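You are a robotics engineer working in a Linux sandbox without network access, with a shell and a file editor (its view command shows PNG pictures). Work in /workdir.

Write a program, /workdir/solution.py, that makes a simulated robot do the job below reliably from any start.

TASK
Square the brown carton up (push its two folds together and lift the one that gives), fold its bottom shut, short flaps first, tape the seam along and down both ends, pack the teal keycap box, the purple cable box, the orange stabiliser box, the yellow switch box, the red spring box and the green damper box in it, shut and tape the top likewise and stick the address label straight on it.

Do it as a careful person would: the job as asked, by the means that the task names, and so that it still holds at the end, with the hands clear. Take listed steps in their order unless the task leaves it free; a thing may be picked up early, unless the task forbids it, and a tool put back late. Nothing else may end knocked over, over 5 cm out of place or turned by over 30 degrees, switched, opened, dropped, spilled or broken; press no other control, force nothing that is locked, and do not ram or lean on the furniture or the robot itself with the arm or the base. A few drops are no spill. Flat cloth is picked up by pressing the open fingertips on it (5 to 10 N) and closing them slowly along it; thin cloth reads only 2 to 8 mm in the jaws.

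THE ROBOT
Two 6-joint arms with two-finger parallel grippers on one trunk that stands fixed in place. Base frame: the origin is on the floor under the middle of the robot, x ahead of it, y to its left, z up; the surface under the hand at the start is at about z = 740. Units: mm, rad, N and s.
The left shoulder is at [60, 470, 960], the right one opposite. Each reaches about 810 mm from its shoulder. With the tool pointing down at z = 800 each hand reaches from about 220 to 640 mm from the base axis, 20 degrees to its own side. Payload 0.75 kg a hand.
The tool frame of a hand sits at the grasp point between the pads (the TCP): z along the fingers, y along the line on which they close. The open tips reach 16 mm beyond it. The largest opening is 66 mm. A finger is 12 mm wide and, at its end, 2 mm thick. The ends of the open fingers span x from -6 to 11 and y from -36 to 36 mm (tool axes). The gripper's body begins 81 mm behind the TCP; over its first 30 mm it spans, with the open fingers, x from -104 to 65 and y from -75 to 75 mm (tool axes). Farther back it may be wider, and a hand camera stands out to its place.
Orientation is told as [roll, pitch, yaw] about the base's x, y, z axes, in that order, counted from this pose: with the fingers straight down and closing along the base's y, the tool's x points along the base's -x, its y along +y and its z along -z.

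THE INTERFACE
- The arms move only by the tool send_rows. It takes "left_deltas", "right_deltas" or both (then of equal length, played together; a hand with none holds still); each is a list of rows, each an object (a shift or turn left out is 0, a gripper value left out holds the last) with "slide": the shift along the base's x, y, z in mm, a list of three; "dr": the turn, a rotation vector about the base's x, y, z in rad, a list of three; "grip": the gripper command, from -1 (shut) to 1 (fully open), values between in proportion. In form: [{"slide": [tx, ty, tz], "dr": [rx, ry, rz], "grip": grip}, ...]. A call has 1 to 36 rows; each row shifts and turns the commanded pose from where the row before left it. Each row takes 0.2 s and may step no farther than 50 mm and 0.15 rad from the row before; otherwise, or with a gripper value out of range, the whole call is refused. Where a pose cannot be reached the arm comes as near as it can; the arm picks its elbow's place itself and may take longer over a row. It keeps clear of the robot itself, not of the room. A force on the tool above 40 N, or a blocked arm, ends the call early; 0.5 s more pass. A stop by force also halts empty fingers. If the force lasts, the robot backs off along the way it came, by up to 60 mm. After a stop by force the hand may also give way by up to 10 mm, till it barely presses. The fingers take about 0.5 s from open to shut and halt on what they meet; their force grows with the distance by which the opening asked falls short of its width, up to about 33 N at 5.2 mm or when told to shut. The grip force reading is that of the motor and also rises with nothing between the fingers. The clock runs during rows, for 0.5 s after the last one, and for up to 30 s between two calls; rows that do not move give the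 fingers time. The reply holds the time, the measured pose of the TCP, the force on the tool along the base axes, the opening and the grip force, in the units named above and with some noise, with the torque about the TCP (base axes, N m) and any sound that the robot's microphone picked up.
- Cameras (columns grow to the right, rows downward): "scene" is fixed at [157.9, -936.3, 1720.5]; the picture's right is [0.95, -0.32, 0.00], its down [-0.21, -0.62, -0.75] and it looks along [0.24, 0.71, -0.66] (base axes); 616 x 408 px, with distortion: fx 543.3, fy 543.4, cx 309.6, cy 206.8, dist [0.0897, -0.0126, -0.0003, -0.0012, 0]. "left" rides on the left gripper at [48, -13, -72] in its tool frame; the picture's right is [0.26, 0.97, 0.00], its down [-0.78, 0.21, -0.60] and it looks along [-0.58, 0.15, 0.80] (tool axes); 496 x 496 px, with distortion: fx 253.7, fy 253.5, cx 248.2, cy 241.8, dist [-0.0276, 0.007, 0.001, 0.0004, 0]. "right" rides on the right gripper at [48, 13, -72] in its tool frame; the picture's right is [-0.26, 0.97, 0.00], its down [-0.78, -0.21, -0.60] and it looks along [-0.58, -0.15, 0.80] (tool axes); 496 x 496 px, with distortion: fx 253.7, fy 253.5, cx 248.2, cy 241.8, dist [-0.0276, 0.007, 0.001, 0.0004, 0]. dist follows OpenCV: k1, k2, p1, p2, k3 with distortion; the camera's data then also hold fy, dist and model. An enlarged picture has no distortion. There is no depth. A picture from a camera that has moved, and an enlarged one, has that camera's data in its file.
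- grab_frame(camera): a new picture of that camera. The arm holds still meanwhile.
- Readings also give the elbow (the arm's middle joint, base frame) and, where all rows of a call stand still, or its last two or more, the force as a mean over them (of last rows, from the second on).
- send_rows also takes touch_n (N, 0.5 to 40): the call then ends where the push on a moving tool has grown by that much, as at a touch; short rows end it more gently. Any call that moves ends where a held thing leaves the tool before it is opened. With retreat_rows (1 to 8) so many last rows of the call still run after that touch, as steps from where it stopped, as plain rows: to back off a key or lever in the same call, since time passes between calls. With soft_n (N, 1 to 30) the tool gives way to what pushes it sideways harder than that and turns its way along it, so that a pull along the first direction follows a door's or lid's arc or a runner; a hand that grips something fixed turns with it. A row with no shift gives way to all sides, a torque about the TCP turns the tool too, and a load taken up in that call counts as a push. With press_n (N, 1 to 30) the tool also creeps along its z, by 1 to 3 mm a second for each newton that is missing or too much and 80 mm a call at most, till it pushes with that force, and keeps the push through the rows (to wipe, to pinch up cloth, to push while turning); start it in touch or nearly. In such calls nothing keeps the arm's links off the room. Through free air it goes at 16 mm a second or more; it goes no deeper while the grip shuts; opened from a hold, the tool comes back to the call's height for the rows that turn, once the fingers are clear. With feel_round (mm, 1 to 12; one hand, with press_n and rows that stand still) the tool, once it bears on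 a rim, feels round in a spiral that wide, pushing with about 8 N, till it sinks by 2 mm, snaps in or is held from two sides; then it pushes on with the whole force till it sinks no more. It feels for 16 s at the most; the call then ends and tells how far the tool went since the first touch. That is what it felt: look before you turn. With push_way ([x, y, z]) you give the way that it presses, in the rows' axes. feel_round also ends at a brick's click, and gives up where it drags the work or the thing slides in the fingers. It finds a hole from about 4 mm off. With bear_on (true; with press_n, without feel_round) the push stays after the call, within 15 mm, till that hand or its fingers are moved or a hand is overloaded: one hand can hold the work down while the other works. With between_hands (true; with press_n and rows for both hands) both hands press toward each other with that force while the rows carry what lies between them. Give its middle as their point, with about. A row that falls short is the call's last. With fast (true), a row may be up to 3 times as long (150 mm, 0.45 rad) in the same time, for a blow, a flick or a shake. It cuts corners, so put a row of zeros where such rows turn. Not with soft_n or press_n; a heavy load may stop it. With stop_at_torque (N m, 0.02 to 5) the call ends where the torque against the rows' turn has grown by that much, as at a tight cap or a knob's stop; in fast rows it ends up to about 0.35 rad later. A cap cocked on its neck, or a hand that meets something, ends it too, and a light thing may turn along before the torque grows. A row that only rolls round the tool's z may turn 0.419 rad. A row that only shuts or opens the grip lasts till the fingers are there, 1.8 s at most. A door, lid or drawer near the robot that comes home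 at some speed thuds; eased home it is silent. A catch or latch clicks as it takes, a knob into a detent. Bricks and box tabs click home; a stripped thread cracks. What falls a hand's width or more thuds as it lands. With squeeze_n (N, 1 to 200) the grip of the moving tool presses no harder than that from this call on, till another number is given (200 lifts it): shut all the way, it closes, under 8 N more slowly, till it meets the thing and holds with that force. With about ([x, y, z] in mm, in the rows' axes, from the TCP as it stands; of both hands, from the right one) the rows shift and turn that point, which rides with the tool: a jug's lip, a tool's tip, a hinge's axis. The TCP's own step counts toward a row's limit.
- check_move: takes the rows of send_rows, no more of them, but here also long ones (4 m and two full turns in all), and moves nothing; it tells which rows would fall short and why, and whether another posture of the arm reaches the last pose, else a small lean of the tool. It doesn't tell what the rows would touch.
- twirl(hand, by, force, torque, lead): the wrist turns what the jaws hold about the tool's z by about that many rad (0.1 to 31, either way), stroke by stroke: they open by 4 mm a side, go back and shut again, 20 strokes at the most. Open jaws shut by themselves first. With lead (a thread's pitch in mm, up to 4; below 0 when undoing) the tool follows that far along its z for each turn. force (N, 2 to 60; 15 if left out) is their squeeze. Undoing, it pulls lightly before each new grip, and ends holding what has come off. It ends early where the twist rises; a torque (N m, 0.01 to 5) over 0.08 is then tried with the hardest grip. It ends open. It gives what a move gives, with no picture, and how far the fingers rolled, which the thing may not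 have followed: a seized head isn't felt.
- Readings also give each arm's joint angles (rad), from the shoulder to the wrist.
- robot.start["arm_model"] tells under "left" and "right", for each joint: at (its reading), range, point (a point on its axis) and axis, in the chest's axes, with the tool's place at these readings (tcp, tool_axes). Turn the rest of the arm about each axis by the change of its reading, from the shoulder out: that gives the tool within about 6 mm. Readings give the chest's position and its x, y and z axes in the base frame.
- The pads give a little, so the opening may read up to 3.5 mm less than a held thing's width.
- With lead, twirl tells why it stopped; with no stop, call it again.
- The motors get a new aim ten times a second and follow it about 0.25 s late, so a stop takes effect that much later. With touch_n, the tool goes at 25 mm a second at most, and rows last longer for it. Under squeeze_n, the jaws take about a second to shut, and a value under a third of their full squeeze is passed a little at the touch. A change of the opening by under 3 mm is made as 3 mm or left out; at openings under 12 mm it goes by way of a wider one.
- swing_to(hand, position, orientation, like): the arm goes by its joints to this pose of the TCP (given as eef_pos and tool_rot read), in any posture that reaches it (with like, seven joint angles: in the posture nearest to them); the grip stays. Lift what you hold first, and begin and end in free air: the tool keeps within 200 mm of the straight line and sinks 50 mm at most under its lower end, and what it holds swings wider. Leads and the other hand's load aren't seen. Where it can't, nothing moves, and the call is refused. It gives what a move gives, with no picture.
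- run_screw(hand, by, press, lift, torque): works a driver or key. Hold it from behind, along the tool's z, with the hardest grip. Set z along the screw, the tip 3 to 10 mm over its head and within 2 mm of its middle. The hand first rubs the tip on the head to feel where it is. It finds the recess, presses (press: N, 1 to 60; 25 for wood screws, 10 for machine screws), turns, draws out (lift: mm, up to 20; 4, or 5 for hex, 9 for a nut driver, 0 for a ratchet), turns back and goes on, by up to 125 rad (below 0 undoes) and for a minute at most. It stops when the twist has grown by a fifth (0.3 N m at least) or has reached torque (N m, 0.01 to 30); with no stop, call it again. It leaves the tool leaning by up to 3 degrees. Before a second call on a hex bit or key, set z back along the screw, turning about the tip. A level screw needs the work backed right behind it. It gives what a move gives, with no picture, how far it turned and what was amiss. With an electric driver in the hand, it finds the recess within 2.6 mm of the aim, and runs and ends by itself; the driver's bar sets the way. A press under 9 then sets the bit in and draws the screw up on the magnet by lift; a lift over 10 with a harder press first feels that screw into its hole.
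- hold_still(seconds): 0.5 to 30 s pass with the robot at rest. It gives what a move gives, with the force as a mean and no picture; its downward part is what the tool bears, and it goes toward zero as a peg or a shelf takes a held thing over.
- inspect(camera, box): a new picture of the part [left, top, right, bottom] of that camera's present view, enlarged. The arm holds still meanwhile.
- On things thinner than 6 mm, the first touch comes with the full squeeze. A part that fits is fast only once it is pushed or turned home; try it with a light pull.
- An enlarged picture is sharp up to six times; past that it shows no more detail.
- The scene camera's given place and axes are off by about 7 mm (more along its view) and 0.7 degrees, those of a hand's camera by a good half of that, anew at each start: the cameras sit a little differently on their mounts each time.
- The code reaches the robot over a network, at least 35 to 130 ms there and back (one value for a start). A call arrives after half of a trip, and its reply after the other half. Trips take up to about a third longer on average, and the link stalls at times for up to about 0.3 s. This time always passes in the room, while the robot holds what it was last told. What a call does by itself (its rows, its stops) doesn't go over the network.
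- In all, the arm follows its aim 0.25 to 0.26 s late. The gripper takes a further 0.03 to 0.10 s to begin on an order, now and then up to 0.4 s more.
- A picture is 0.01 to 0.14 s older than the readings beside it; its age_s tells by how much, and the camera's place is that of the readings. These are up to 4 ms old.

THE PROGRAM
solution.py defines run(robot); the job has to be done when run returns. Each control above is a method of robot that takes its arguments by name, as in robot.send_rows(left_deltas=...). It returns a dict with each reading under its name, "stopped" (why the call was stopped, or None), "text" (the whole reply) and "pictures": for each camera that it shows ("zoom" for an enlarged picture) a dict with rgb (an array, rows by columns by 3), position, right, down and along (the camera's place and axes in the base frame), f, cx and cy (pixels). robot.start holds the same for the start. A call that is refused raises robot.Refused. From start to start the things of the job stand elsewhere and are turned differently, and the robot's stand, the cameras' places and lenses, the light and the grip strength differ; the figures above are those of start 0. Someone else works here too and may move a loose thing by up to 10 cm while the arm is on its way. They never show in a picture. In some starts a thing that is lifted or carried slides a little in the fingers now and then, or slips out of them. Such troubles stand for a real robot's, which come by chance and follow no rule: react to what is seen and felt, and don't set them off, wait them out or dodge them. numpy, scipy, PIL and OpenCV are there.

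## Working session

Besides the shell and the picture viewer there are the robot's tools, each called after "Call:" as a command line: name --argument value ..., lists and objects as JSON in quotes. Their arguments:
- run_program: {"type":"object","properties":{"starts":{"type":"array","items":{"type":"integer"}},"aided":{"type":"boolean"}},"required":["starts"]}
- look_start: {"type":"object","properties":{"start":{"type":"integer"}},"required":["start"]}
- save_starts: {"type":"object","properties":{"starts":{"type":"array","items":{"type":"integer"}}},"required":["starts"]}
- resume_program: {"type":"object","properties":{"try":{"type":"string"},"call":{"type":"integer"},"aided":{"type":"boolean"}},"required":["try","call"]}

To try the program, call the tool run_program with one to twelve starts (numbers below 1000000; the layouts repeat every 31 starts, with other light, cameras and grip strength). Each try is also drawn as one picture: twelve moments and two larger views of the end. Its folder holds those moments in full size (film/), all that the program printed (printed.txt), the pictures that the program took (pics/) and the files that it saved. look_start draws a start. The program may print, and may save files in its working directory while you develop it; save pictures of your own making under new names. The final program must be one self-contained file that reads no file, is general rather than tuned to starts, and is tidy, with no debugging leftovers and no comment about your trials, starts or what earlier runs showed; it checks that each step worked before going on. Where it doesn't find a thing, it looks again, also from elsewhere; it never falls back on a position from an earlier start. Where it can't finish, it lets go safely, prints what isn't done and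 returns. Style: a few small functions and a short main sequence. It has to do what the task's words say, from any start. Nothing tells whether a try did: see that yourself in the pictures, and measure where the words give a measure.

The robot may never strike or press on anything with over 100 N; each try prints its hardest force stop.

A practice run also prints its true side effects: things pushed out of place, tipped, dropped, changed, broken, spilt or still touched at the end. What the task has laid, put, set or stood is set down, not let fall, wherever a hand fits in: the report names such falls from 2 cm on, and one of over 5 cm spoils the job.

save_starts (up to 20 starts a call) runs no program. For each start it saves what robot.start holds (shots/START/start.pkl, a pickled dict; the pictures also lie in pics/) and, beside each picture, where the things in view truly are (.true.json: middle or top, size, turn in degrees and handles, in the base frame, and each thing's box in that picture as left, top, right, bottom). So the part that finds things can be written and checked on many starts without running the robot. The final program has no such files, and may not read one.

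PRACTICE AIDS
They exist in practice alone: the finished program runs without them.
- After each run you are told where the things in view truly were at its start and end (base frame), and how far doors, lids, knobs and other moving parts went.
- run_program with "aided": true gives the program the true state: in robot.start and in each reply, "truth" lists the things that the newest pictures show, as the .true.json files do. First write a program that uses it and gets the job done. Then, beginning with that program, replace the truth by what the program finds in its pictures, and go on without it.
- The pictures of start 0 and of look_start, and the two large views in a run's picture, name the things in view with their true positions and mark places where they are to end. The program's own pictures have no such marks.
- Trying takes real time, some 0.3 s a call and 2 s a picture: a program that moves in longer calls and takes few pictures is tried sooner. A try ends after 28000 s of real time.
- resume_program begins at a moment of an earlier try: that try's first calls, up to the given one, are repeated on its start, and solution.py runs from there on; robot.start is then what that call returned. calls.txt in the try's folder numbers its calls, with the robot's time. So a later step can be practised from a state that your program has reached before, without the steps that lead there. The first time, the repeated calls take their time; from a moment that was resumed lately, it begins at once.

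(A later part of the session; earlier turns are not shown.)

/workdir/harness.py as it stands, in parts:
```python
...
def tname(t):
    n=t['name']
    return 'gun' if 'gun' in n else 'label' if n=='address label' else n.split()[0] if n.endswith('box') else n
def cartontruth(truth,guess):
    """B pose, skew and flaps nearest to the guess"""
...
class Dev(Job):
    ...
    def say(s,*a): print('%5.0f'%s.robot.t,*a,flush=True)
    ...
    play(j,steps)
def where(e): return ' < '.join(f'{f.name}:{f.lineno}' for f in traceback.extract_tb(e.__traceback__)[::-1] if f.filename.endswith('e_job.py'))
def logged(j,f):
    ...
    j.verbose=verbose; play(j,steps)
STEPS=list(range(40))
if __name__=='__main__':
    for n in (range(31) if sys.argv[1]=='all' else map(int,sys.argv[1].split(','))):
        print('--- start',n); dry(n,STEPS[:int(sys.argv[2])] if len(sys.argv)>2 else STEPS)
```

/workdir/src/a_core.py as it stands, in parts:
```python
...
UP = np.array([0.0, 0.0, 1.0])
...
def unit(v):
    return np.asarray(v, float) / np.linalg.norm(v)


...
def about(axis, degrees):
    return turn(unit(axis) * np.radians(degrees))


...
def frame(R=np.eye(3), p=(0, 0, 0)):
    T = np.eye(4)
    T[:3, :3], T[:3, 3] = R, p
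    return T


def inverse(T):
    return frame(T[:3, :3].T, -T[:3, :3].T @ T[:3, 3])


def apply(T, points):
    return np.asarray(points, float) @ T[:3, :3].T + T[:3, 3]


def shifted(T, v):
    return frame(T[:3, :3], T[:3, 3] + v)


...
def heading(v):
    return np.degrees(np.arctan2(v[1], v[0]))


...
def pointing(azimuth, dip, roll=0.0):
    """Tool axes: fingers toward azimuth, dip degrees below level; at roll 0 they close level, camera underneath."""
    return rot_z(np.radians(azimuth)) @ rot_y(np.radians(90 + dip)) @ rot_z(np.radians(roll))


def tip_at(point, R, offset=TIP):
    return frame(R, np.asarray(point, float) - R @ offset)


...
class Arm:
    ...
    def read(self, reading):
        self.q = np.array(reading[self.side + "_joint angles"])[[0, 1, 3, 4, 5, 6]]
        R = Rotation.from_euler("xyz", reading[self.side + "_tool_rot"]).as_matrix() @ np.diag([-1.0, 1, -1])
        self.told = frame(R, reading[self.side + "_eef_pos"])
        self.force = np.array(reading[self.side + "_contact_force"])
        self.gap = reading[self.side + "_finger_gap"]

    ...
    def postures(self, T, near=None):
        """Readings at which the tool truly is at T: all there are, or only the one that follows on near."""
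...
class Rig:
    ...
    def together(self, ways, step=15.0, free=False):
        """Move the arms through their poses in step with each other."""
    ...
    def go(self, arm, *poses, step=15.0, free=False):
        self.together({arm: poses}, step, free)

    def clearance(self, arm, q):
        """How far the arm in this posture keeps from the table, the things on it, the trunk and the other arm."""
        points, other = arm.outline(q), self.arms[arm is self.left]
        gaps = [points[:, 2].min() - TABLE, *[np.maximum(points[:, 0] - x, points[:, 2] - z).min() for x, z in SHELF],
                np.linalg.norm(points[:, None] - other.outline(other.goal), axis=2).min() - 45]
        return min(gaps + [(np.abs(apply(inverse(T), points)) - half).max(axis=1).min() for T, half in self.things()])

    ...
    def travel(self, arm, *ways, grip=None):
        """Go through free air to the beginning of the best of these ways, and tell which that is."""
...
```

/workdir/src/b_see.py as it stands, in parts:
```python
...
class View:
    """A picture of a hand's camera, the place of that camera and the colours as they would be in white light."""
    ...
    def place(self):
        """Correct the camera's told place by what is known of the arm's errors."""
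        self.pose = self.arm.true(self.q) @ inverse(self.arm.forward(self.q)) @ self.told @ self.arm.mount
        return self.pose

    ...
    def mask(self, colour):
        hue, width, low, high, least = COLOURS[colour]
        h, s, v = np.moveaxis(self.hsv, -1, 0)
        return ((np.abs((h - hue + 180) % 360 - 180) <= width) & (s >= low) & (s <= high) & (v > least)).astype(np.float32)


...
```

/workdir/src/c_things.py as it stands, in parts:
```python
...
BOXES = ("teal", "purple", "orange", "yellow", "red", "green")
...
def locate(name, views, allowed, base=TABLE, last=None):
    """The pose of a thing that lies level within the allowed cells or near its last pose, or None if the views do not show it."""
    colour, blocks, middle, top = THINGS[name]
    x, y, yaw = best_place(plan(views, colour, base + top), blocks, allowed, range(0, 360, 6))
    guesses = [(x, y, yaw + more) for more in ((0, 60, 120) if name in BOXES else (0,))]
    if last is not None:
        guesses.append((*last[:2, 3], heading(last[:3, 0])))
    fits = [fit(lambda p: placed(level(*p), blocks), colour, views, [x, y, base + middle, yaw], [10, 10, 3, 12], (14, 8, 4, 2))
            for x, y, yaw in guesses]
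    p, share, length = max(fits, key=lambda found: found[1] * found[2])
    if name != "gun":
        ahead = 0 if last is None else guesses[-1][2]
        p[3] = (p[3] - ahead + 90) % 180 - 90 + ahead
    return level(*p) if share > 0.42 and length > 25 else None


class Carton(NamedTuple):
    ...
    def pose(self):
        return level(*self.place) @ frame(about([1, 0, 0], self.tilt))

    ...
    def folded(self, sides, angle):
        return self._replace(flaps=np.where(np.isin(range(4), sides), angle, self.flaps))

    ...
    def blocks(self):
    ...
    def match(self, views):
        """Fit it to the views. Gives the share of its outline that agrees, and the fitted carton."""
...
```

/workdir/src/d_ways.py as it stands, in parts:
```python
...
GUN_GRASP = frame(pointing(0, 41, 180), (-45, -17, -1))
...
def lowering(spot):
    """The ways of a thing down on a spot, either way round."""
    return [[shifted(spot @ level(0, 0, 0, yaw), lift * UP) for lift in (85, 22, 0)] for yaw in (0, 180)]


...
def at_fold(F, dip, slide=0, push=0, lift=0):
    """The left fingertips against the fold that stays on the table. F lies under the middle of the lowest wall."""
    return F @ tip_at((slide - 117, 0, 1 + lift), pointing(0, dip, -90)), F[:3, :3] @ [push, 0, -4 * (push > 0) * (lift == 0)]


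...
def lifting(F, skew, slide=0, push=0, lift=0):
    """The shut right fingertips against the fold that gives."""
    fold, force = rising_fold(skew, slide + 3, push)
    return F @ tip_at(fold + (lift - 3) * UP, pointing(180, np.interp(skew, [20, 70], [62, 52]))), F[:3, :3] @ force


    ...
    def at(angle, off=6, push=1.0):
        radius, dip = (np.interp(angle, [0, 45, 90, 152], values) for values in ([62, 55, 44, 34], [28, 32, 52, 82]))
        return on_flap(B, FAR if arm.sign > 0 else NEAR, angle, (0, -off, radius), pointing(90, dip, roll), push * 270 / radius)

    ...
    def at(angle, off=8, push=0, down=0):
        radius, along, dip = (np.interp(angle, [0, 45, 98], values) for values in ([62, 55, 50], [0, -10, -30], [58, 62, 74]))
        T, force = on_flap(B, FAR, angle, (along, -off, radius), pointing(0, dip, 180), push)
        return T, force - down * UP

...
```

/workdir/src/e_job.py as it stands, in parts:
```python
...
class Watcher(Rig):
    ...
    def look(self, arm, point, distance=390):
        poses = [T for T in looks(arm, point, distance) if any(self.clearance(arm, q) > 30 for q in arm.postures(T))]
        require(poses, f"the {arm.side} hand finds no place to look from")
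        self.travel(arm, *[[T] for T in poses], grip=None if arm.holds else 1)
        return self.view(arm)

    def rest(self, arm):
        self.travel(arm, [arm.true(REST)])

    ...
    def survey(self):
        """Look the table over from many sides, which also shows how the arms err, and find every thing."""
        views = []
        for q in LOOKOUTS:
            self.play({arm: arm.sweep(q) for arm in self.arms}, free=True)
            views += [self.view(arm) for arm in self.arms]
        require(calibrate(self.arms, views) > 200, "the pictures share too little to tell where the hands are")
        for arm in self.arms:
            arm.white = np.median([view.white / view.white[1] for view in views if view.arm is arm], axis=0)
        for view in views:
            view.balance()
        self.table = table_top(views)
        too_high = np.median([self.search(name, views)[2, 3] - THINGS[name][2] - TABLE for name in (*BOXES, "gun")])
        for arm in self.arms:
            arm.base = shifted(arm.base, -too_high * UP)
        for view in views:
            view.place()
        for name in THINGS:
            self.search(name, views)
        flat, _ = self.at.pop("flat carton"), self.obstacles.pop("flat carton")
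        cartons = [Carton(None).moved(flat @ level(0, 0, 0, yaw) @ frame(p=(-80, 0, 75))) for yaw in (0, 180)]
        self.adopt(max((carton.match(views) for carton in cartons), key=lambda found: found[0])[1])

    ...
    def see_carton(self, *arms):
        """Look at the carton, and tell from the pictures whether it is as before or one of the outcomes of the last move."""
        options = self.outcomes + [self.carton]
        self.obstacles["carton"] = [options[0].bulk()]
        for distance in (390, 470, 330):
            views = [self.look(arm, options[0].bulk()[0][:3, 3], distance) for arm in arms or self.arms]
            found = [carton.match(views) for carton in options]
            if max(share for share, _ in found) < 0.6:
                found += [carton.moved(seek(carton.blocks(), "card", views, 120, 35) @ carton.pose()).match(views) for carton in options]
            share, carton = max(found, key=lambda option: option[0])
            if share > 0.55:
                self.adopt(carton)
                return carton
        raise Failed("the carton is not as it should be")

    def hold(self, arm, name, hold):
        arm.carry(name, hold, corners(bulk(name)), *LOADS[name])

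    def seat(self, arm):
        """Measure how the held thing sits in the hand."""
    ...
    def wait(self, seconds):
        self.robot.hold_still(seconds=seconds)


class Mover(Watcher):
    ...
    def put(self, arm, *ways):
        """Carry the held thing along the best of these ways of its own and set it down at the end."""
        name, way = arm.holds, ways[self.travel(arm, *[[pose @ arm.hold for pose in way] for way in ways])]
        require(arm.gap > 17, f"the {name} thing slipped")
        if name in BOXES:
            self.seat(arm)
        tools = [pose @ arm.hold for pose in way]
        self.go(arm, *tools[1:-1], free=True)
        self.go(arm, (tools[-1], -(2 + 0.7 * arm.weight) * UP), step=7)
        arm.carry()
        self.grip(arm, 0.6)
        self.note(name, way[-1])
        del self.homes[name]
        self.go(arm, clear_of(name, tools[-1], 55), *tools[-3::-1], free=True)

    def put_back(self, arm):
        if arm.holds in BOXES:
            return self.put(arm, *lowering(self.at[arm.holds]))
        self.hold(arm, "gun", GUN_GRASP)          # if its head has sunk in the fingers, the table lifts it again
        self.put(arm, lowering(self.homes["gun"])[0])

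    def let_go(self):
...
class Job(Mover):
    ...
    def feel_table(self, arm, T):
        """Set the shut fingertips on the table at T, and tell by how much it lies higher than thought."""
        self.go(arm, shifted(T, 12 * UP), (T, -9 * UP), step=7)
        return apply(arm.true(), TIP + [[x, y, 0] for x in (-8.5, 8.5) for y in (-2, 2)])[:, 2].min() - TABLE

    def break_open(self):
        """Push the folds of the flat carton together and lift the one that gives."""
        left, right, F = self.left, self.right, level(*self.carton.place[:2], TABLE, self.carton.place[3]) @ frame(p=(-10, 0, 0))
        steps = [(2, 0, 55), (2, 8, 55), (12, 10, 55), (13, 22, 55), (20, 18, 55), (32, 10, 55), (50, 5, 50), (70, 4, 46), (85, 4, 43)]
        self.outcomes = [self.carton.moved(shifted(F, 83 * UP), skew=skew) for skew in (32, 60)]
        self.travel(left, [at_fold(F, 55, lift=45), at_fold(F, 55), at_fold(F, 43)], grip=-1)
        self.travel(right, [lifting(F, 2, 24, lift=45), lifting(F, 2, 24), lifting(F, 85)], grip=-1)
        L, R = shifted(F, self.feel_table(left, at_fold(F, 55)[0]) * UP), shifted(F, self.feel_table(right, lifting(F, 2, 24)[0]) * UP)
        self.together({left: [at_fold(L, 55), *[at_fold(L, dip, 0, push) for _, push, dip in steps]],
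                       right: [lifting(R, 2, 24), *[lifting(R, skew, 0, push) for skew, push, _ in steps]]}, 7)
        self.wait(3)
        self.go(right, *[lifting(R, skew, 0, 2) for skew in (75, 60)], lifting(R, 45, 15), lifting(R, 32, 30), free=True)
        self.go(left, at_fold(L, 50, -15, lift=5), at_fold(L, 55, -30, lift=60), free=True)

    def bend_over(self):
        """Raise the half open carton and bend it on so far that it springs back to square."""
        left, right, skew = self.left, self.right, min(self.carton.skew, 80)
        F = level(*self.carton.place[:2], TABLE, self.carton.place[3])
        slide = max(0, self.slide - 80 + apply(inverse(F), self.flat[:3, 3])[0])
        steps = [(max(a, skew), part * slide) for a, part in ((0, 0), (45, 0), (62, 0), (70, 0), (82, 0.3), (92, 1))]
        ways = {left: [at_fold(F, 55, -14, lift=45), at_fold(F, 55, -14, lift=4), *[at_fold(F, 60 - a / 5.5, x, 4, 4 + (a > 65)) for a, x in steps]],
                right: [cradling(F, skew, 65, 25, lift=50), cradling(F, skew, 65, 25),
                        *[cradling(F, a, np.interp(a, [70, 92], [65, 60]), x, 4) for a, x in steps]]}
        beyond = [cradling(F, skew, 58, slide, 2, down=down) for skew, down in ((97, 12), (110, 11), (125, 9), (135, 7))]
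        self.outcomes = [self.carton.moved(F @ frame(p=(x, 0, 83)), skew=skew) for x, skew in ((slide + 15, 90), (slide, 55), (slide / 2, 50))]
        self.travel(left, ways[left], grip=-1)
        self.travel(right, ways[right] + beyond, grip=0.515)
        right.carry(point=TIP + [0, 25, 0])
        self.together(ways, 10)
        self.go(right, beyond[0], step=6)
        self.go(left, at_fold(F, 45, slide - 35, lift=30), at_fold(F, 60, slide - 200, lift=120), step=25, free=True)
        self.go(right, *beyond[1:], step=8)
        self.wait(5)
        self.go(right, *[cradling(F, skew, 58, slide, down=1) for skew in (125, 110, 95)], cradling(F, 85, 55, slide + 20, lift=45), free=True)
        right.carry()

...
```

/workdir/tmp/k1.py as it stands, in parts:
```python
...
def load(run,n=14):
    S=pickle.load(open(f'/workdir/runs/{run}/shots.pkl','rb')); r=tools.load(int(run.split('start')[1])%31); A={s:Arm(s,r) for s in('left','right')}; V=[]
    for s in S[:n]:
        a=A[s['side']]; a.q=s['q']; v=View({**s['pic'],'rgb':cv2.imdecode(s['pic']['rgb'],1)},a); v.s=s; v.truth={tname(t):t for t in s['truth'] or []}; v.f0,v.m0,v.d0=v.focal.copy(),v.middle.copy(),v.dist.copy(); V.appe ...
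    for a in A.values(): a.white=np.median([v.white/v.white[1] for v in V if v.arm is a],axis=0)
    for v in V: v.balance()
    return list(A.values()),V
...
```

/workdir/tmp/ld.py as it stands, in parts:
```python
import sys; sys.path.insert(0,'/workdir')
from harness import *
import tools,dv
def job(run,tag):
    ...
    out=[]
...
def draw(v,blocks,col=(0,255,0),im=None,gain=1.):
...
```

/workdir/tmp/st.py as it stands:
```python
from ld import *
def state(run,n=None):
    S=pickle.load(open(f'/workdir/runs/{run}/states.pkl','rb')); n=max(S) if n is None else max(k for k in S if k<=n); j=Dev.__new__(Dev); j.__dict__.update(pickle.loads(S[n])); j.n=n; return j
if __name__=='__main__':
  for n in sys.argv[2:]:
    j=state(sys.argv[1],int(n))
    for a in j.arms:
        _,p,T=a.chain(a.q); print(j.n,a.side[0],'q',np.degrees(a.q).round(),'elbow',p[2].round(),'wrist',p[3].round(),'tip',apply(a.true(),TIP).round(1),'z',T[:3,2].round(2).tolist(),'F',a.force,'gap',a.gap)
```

```bash
cd /workdir/tmp; cat > ld2.py <<'EOF'
from st import *
def shots(run):
    j=state(run); out=[]
    for s in pickle.load(open(f'/workdir/runs/{run}/shots.pkl','rb')):
        a=j.left if s['side']=='left' else j.right; a.q=s['q']; v=View({**s['pic'],'rgb':cv2.imdecode(s['pic']['rgb'],1)},a); v.s=s; v.truth={tname(t):t for t in s['truth'] or []}; out.append(v)
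    return j,out
def show(ims,cols=3,name='m'):
    while len(ims)%cols: ims.append(np.zeros_like(ims[0]))
    cv2.imwrite(f'/workdir/tmp/{name}.png',np.vstack([np.hstack(ims[i:i+cols]) for i in range(0,len(ims),cols)])[...,::-1])
EOF
cat > p2.py <<'EOF'
from ld2 import *
j,V=shots('091_start1'); c=pickle.loads(V[73].s['carton']).folded(LONG,50); print(c)
sh,c2=c.match(V[73:75]); print(sh,c2); sh3,c3=c.match(V[75:77]); print(sh3,c3)
show([draw(v,c3.blocks(),(255,0,255),draw(v,c2.blocks())) for v in V[73:75]]+[np.dstack([v.mask('card')*255]*3).astype(np.uint8) for v in V[73:75]],2)
EOF
python3 p2.py
```

```text
Carton(place=array([370.16,  44.32, 789.13, -13.31]), tilt=0, skew=np.float64(92.27013125500434), flaps=array([50., 92., 50., 92.]), under=90)
0.5123762376237624 Carton(place=array([369.16,  32.77, 786.17, -16.38]), tilt=0, skew=np.float64(92.90623030981878), flaps=array([51.23, 92.  , 49.54, 92.  ]), under=90)
0.848297213622291 Carton(place=array([364.83,  34.76, 786.41, -15.83]), tilt=0, skew=np.float64(90.97695424104631), flaps=array([50.17, 92.  , 51.36, 92.  ]), under=90)
```

View /workdir/tmp/m.png

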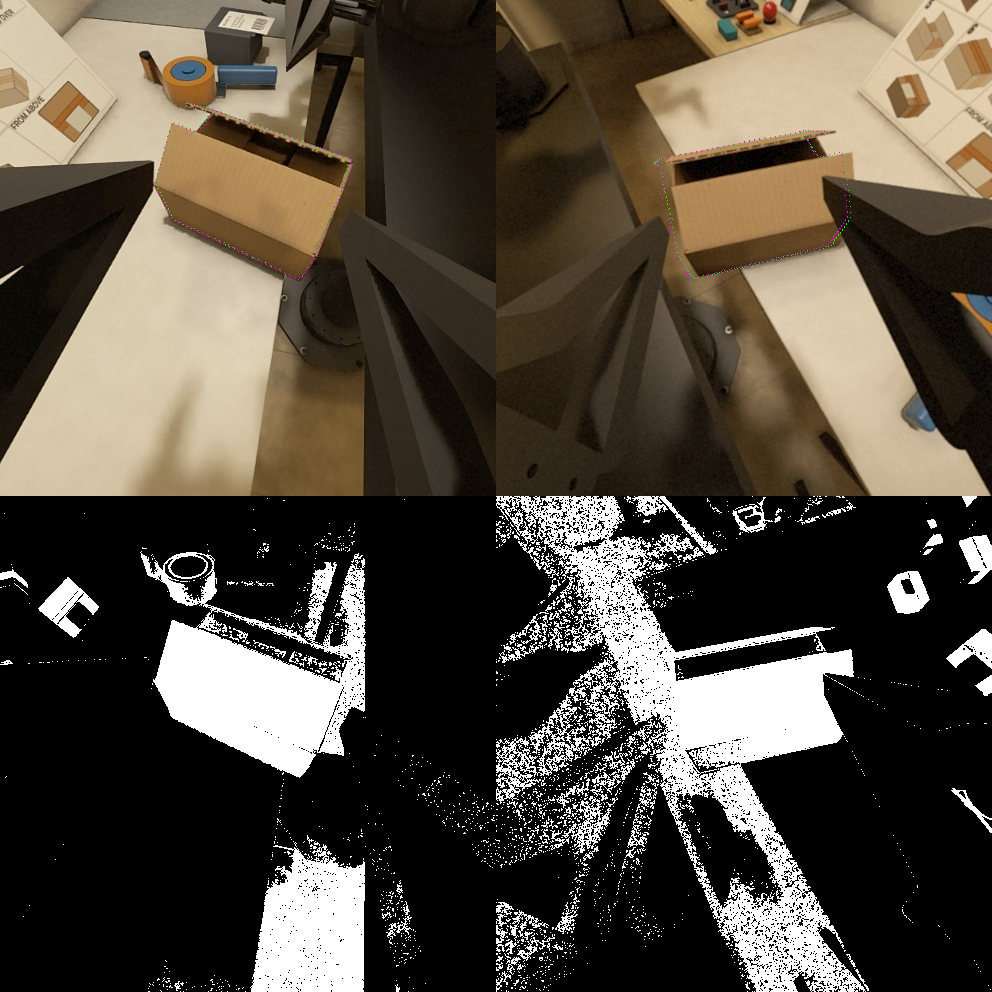

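```bash
cd /workdir/tmp; cat > p3.py <<'EOF'
from ld2 import *
for run in sys.argv[1:]:
    j,V=shots(run); print(run,[np.degrees(a.offsets).round(1).tolist() for a in j.arms])
    for i,v in enumerate(V[14:-1],14):
        nxt=[w for w in V[i+1:] if w.s['carton']!=v.s['carton']]
        if not nxt or nxt[0].s['t']-v.s['t']>90: continue
        c=pickle.loads(nxt[0].s['carton']); g=cartontruth(v.s['truth'] or [],c.pose())
        if not g or np.linalg.norm(g[0][:3,3]-c.place[:3])>25 or np.linalg.norm(v.pose[:3,3]-c.place[:3])<300: continue
        sh,c2=c.match([v])
        if sh<.5: continue
        B=c2.pose(); d=B[:3,3]-g[0][:3,3]-j.bias
        if np.abs(d).max()>4.5: print(i,round(v.s['t']),v.s['side'][0],np.degrees(v.q).round().astype(int),'%.2f'%sh,d.round(1),v.s['pic'].get('age_s'))
        else: print('.',v.s['side'][0]+'+-'[int(v.q[4]<0)],end='')
    print()
EOF
python3 p3.py 091_start1 091_start25 | cut -c1-260
```

```text
091_start1 [[0.1, -0.0, -0.5, 0.1, -1.6, 2.9], [0.6, -0.2, -0.2, -2.0, -3.5, -0.8]]
. r+. l+23 156 r [ 56  12  81   2  78 -15] 0.64 [ 0.  -4.5  2.7] 0.03
24 192 l [ 51  -6  96   0  79 -17] 0.60 [11.   0.6 -1.1] 0.013
25 196 r [ 55   8  78   2  84 -15] 0.81 [ 7.  -0.  -2.7] 0.042
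. l+. r+. l+. r+. l+. r+. l+. r-. l+. l+40 481 l [  14  -18  130 -110  -58 -117] 0.73 [ 1.7 11.6  0.1] 0.03
. r+. l+. r+. r+. r+. r+. r+66 715 l [ -10   13  116   15   56 -112] 0.76 [-3.3 16.4  0.2] 0.041
. r+. l+. r+. l-74 838 r [ 58 -20 135   8   7 160] 0.90 [10.3 -9.5 -1.5] 0.019
. l-. r+. l-. r+. l+
091_start25 [[0.3, 0.0, 0.4, 0.7, -2.7, -2.3], [0.2, 0.1, 0.2, -2.5, 0.5, 2.3]]
. l+. r+. r+. l+. r+. r+. l+. r+. l+. r+. l+. r+. l+. r+. l+. r+. l+. r-. l+48 520 l [ 42   8  77   8  87 -52] 0.72 [ 6.2 -2.   1.8] 0.041
. l-. r+. l+. r+. r+. r+. r+. l+. l+. l+. r+. r+. l+. l+. l+. r+. l+84 878 r [ 58   3  84   2  78 -17] 0.65 [ 0.   5.4 -0. ] 0.031
. l-. r+. l-. l+
```

```bash
cd /workdir; python3 - <<'EOF'
s=open('src/d_ways.py').read()
s=s.replace("""    return F @ tip_at(fold + (lift - 3) * UP, pointing(180, np.interp(skew, [20, 70], [62, 52]))), F[:3, :3] @ force""",
"""    return F @ tip_at(fold + (lift - 5) * UP, pointing(180, np.interp(skew, [12, 70], [72, 52]), 90)), F[:3, :3] @ force""")
open('src/d_ways.py','w').write(s)
s=open('src/c_things.py').read()
s=s.replace("""    if name != "gun":
        ahead""","""    if name == "gun":
        p[2] = base + middle
    else:
        ahead""")
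open('src/c_things.py','w').write(s)
s=open('src/e_job.py').read()
s=s.replace("for name in (*BOXES, \"gun\")])","for name in BOXES])")
s=s.replace("""        if name in BOXES:
            self.seat(arm)
""","""        self.seat(arm)
        if name == "gun":          # if its head has sunk in the fingers, the table lifts it again
            self.hold(arm, name, frame(GUN_GRASP[:3, :3], arm.hold[:3, 3]))
""")
s=s.replace("""        if arm.holds in BOXES:
            return self.put(arm, *lowering(self.at[arm.holds]))
        self.hold(arm, "gun", GUN_GRASP)          # if its head has sunk in the fingers, the table lifts it again
        self.put(arm, lowering(self.homes["gun"])[0])
""","""        self.put(arm, *(lowering(self.homes["gun"])[:1] if arm.holds == "gun" else lowering(self.at[arm.holds])))
""")
s=s.replace("if any(self.clearance(arm, q) > 30 for q in arm.postures(T))]","if any(abs(q[4]) > 0.5 and self.clearance(arm, q) > 30 for q in arm.postures(T))]")
s=s.replace("for distance in (390, 470, 330):","for distance, enough in ((390, 0.62), (470, 0.58), (330, 0.5)):").replace("for share, _ in found) < 0.6:","for share, _ in found) < enough:").replace("if share > 0.55:","if share > enough:")
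old=s[s.index("        self.travel(left, [at_fold(F, 55, lift=45), at_fold(F, 55), at_fold(F, 43)]"):s.index("    def bend_over(self):")]
new='''        self.travel(left, [at_fold(F, 55, lift=45), at_fold(F, 55), at_fold(F, 43)], grip=-1)
        self.travel(right, [lifting(F, 2, 24, lift=45), lifting(F, 2, 24), lifting(F, 85)], grip=-1)
        felt = shifted(F, self.feel_table(right, lifting(F, 2, 24)[0]) * UP)
        self.together({left: [at_fold(F, 55, lift=3), *[at_fold(F, dip, 0, push) for _, push, dip in steps]],
                       right: [lifting(felt, 2, 24), *[lifting(felt, skew, 0, push) for skew, push, _ in steps]]}, 7)
        self.wait(3)
        self.go(right, *[lifting(felt, skew, 0, 2) for skew in (75, 60)], lifting(felt, 45, 15), lifting(felt, 32, 30), free=True)
        self.go(left, at_fold(F, 50, -15, lift=5), at_fold(F, 55, -30, lift=60), free=True)

'''
s=s.replace(old,new)
open('src/e_job.py','w').write(s)
s=open('harness.py').read()
s=s.replace("def where(e):",'''def peer(j,arm,eye,target,box=(100,60,400,360)):
    d=target-eye; dip=np.degrees(np.arcsin(-unit(d)[2]))
    P=[frame(pointing(heading(d),dip,roll)@about([1,0,0],-8),eye)@inverse(arm.eye) for roll in (90,-90,0,180)]
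    P=[[T] for T in P if any(j.clearance(arm,q)>25 for q in arm.postures(T))]
    if not P: return j.say('no place to peer from')
    j.travel(arm,*P,grip=1)
    if not isinstance(j.robot._r,Fake): j.robot.inspect(camera=arm.side,box=list(box)); j.say('peered at call',j.robot.n)
def ends(j):
    B=j.carton.pose()
    peer(j,j.left,apply(B,[-235,110,190]),apply(B,[-118,0,20])); j.rest(j.left)
    peer(j,j.right,apply(B,[235,-90,190]),apply(B,[118,0,20])); j.rest(j.right)
def where(e):''')
s=s.replace("STEPS=list(range(40))","STEPS=[*range(9),ends,*range(9,22),ends]").replace("STEPS[:int(sys.argv[2])]","STEPS[:int(sys.argv[2])]")
open('harness.py','w').write(s)
EOF
python3 harness.py 25,8 | grep -E "start|END|MISH|CRASH|peer|break_open|feel|ends"
```

```text
--- start 25
   97   feel right 3.0
 1030 END
--- start 8
   89   feel right 3.0
  933 END
```

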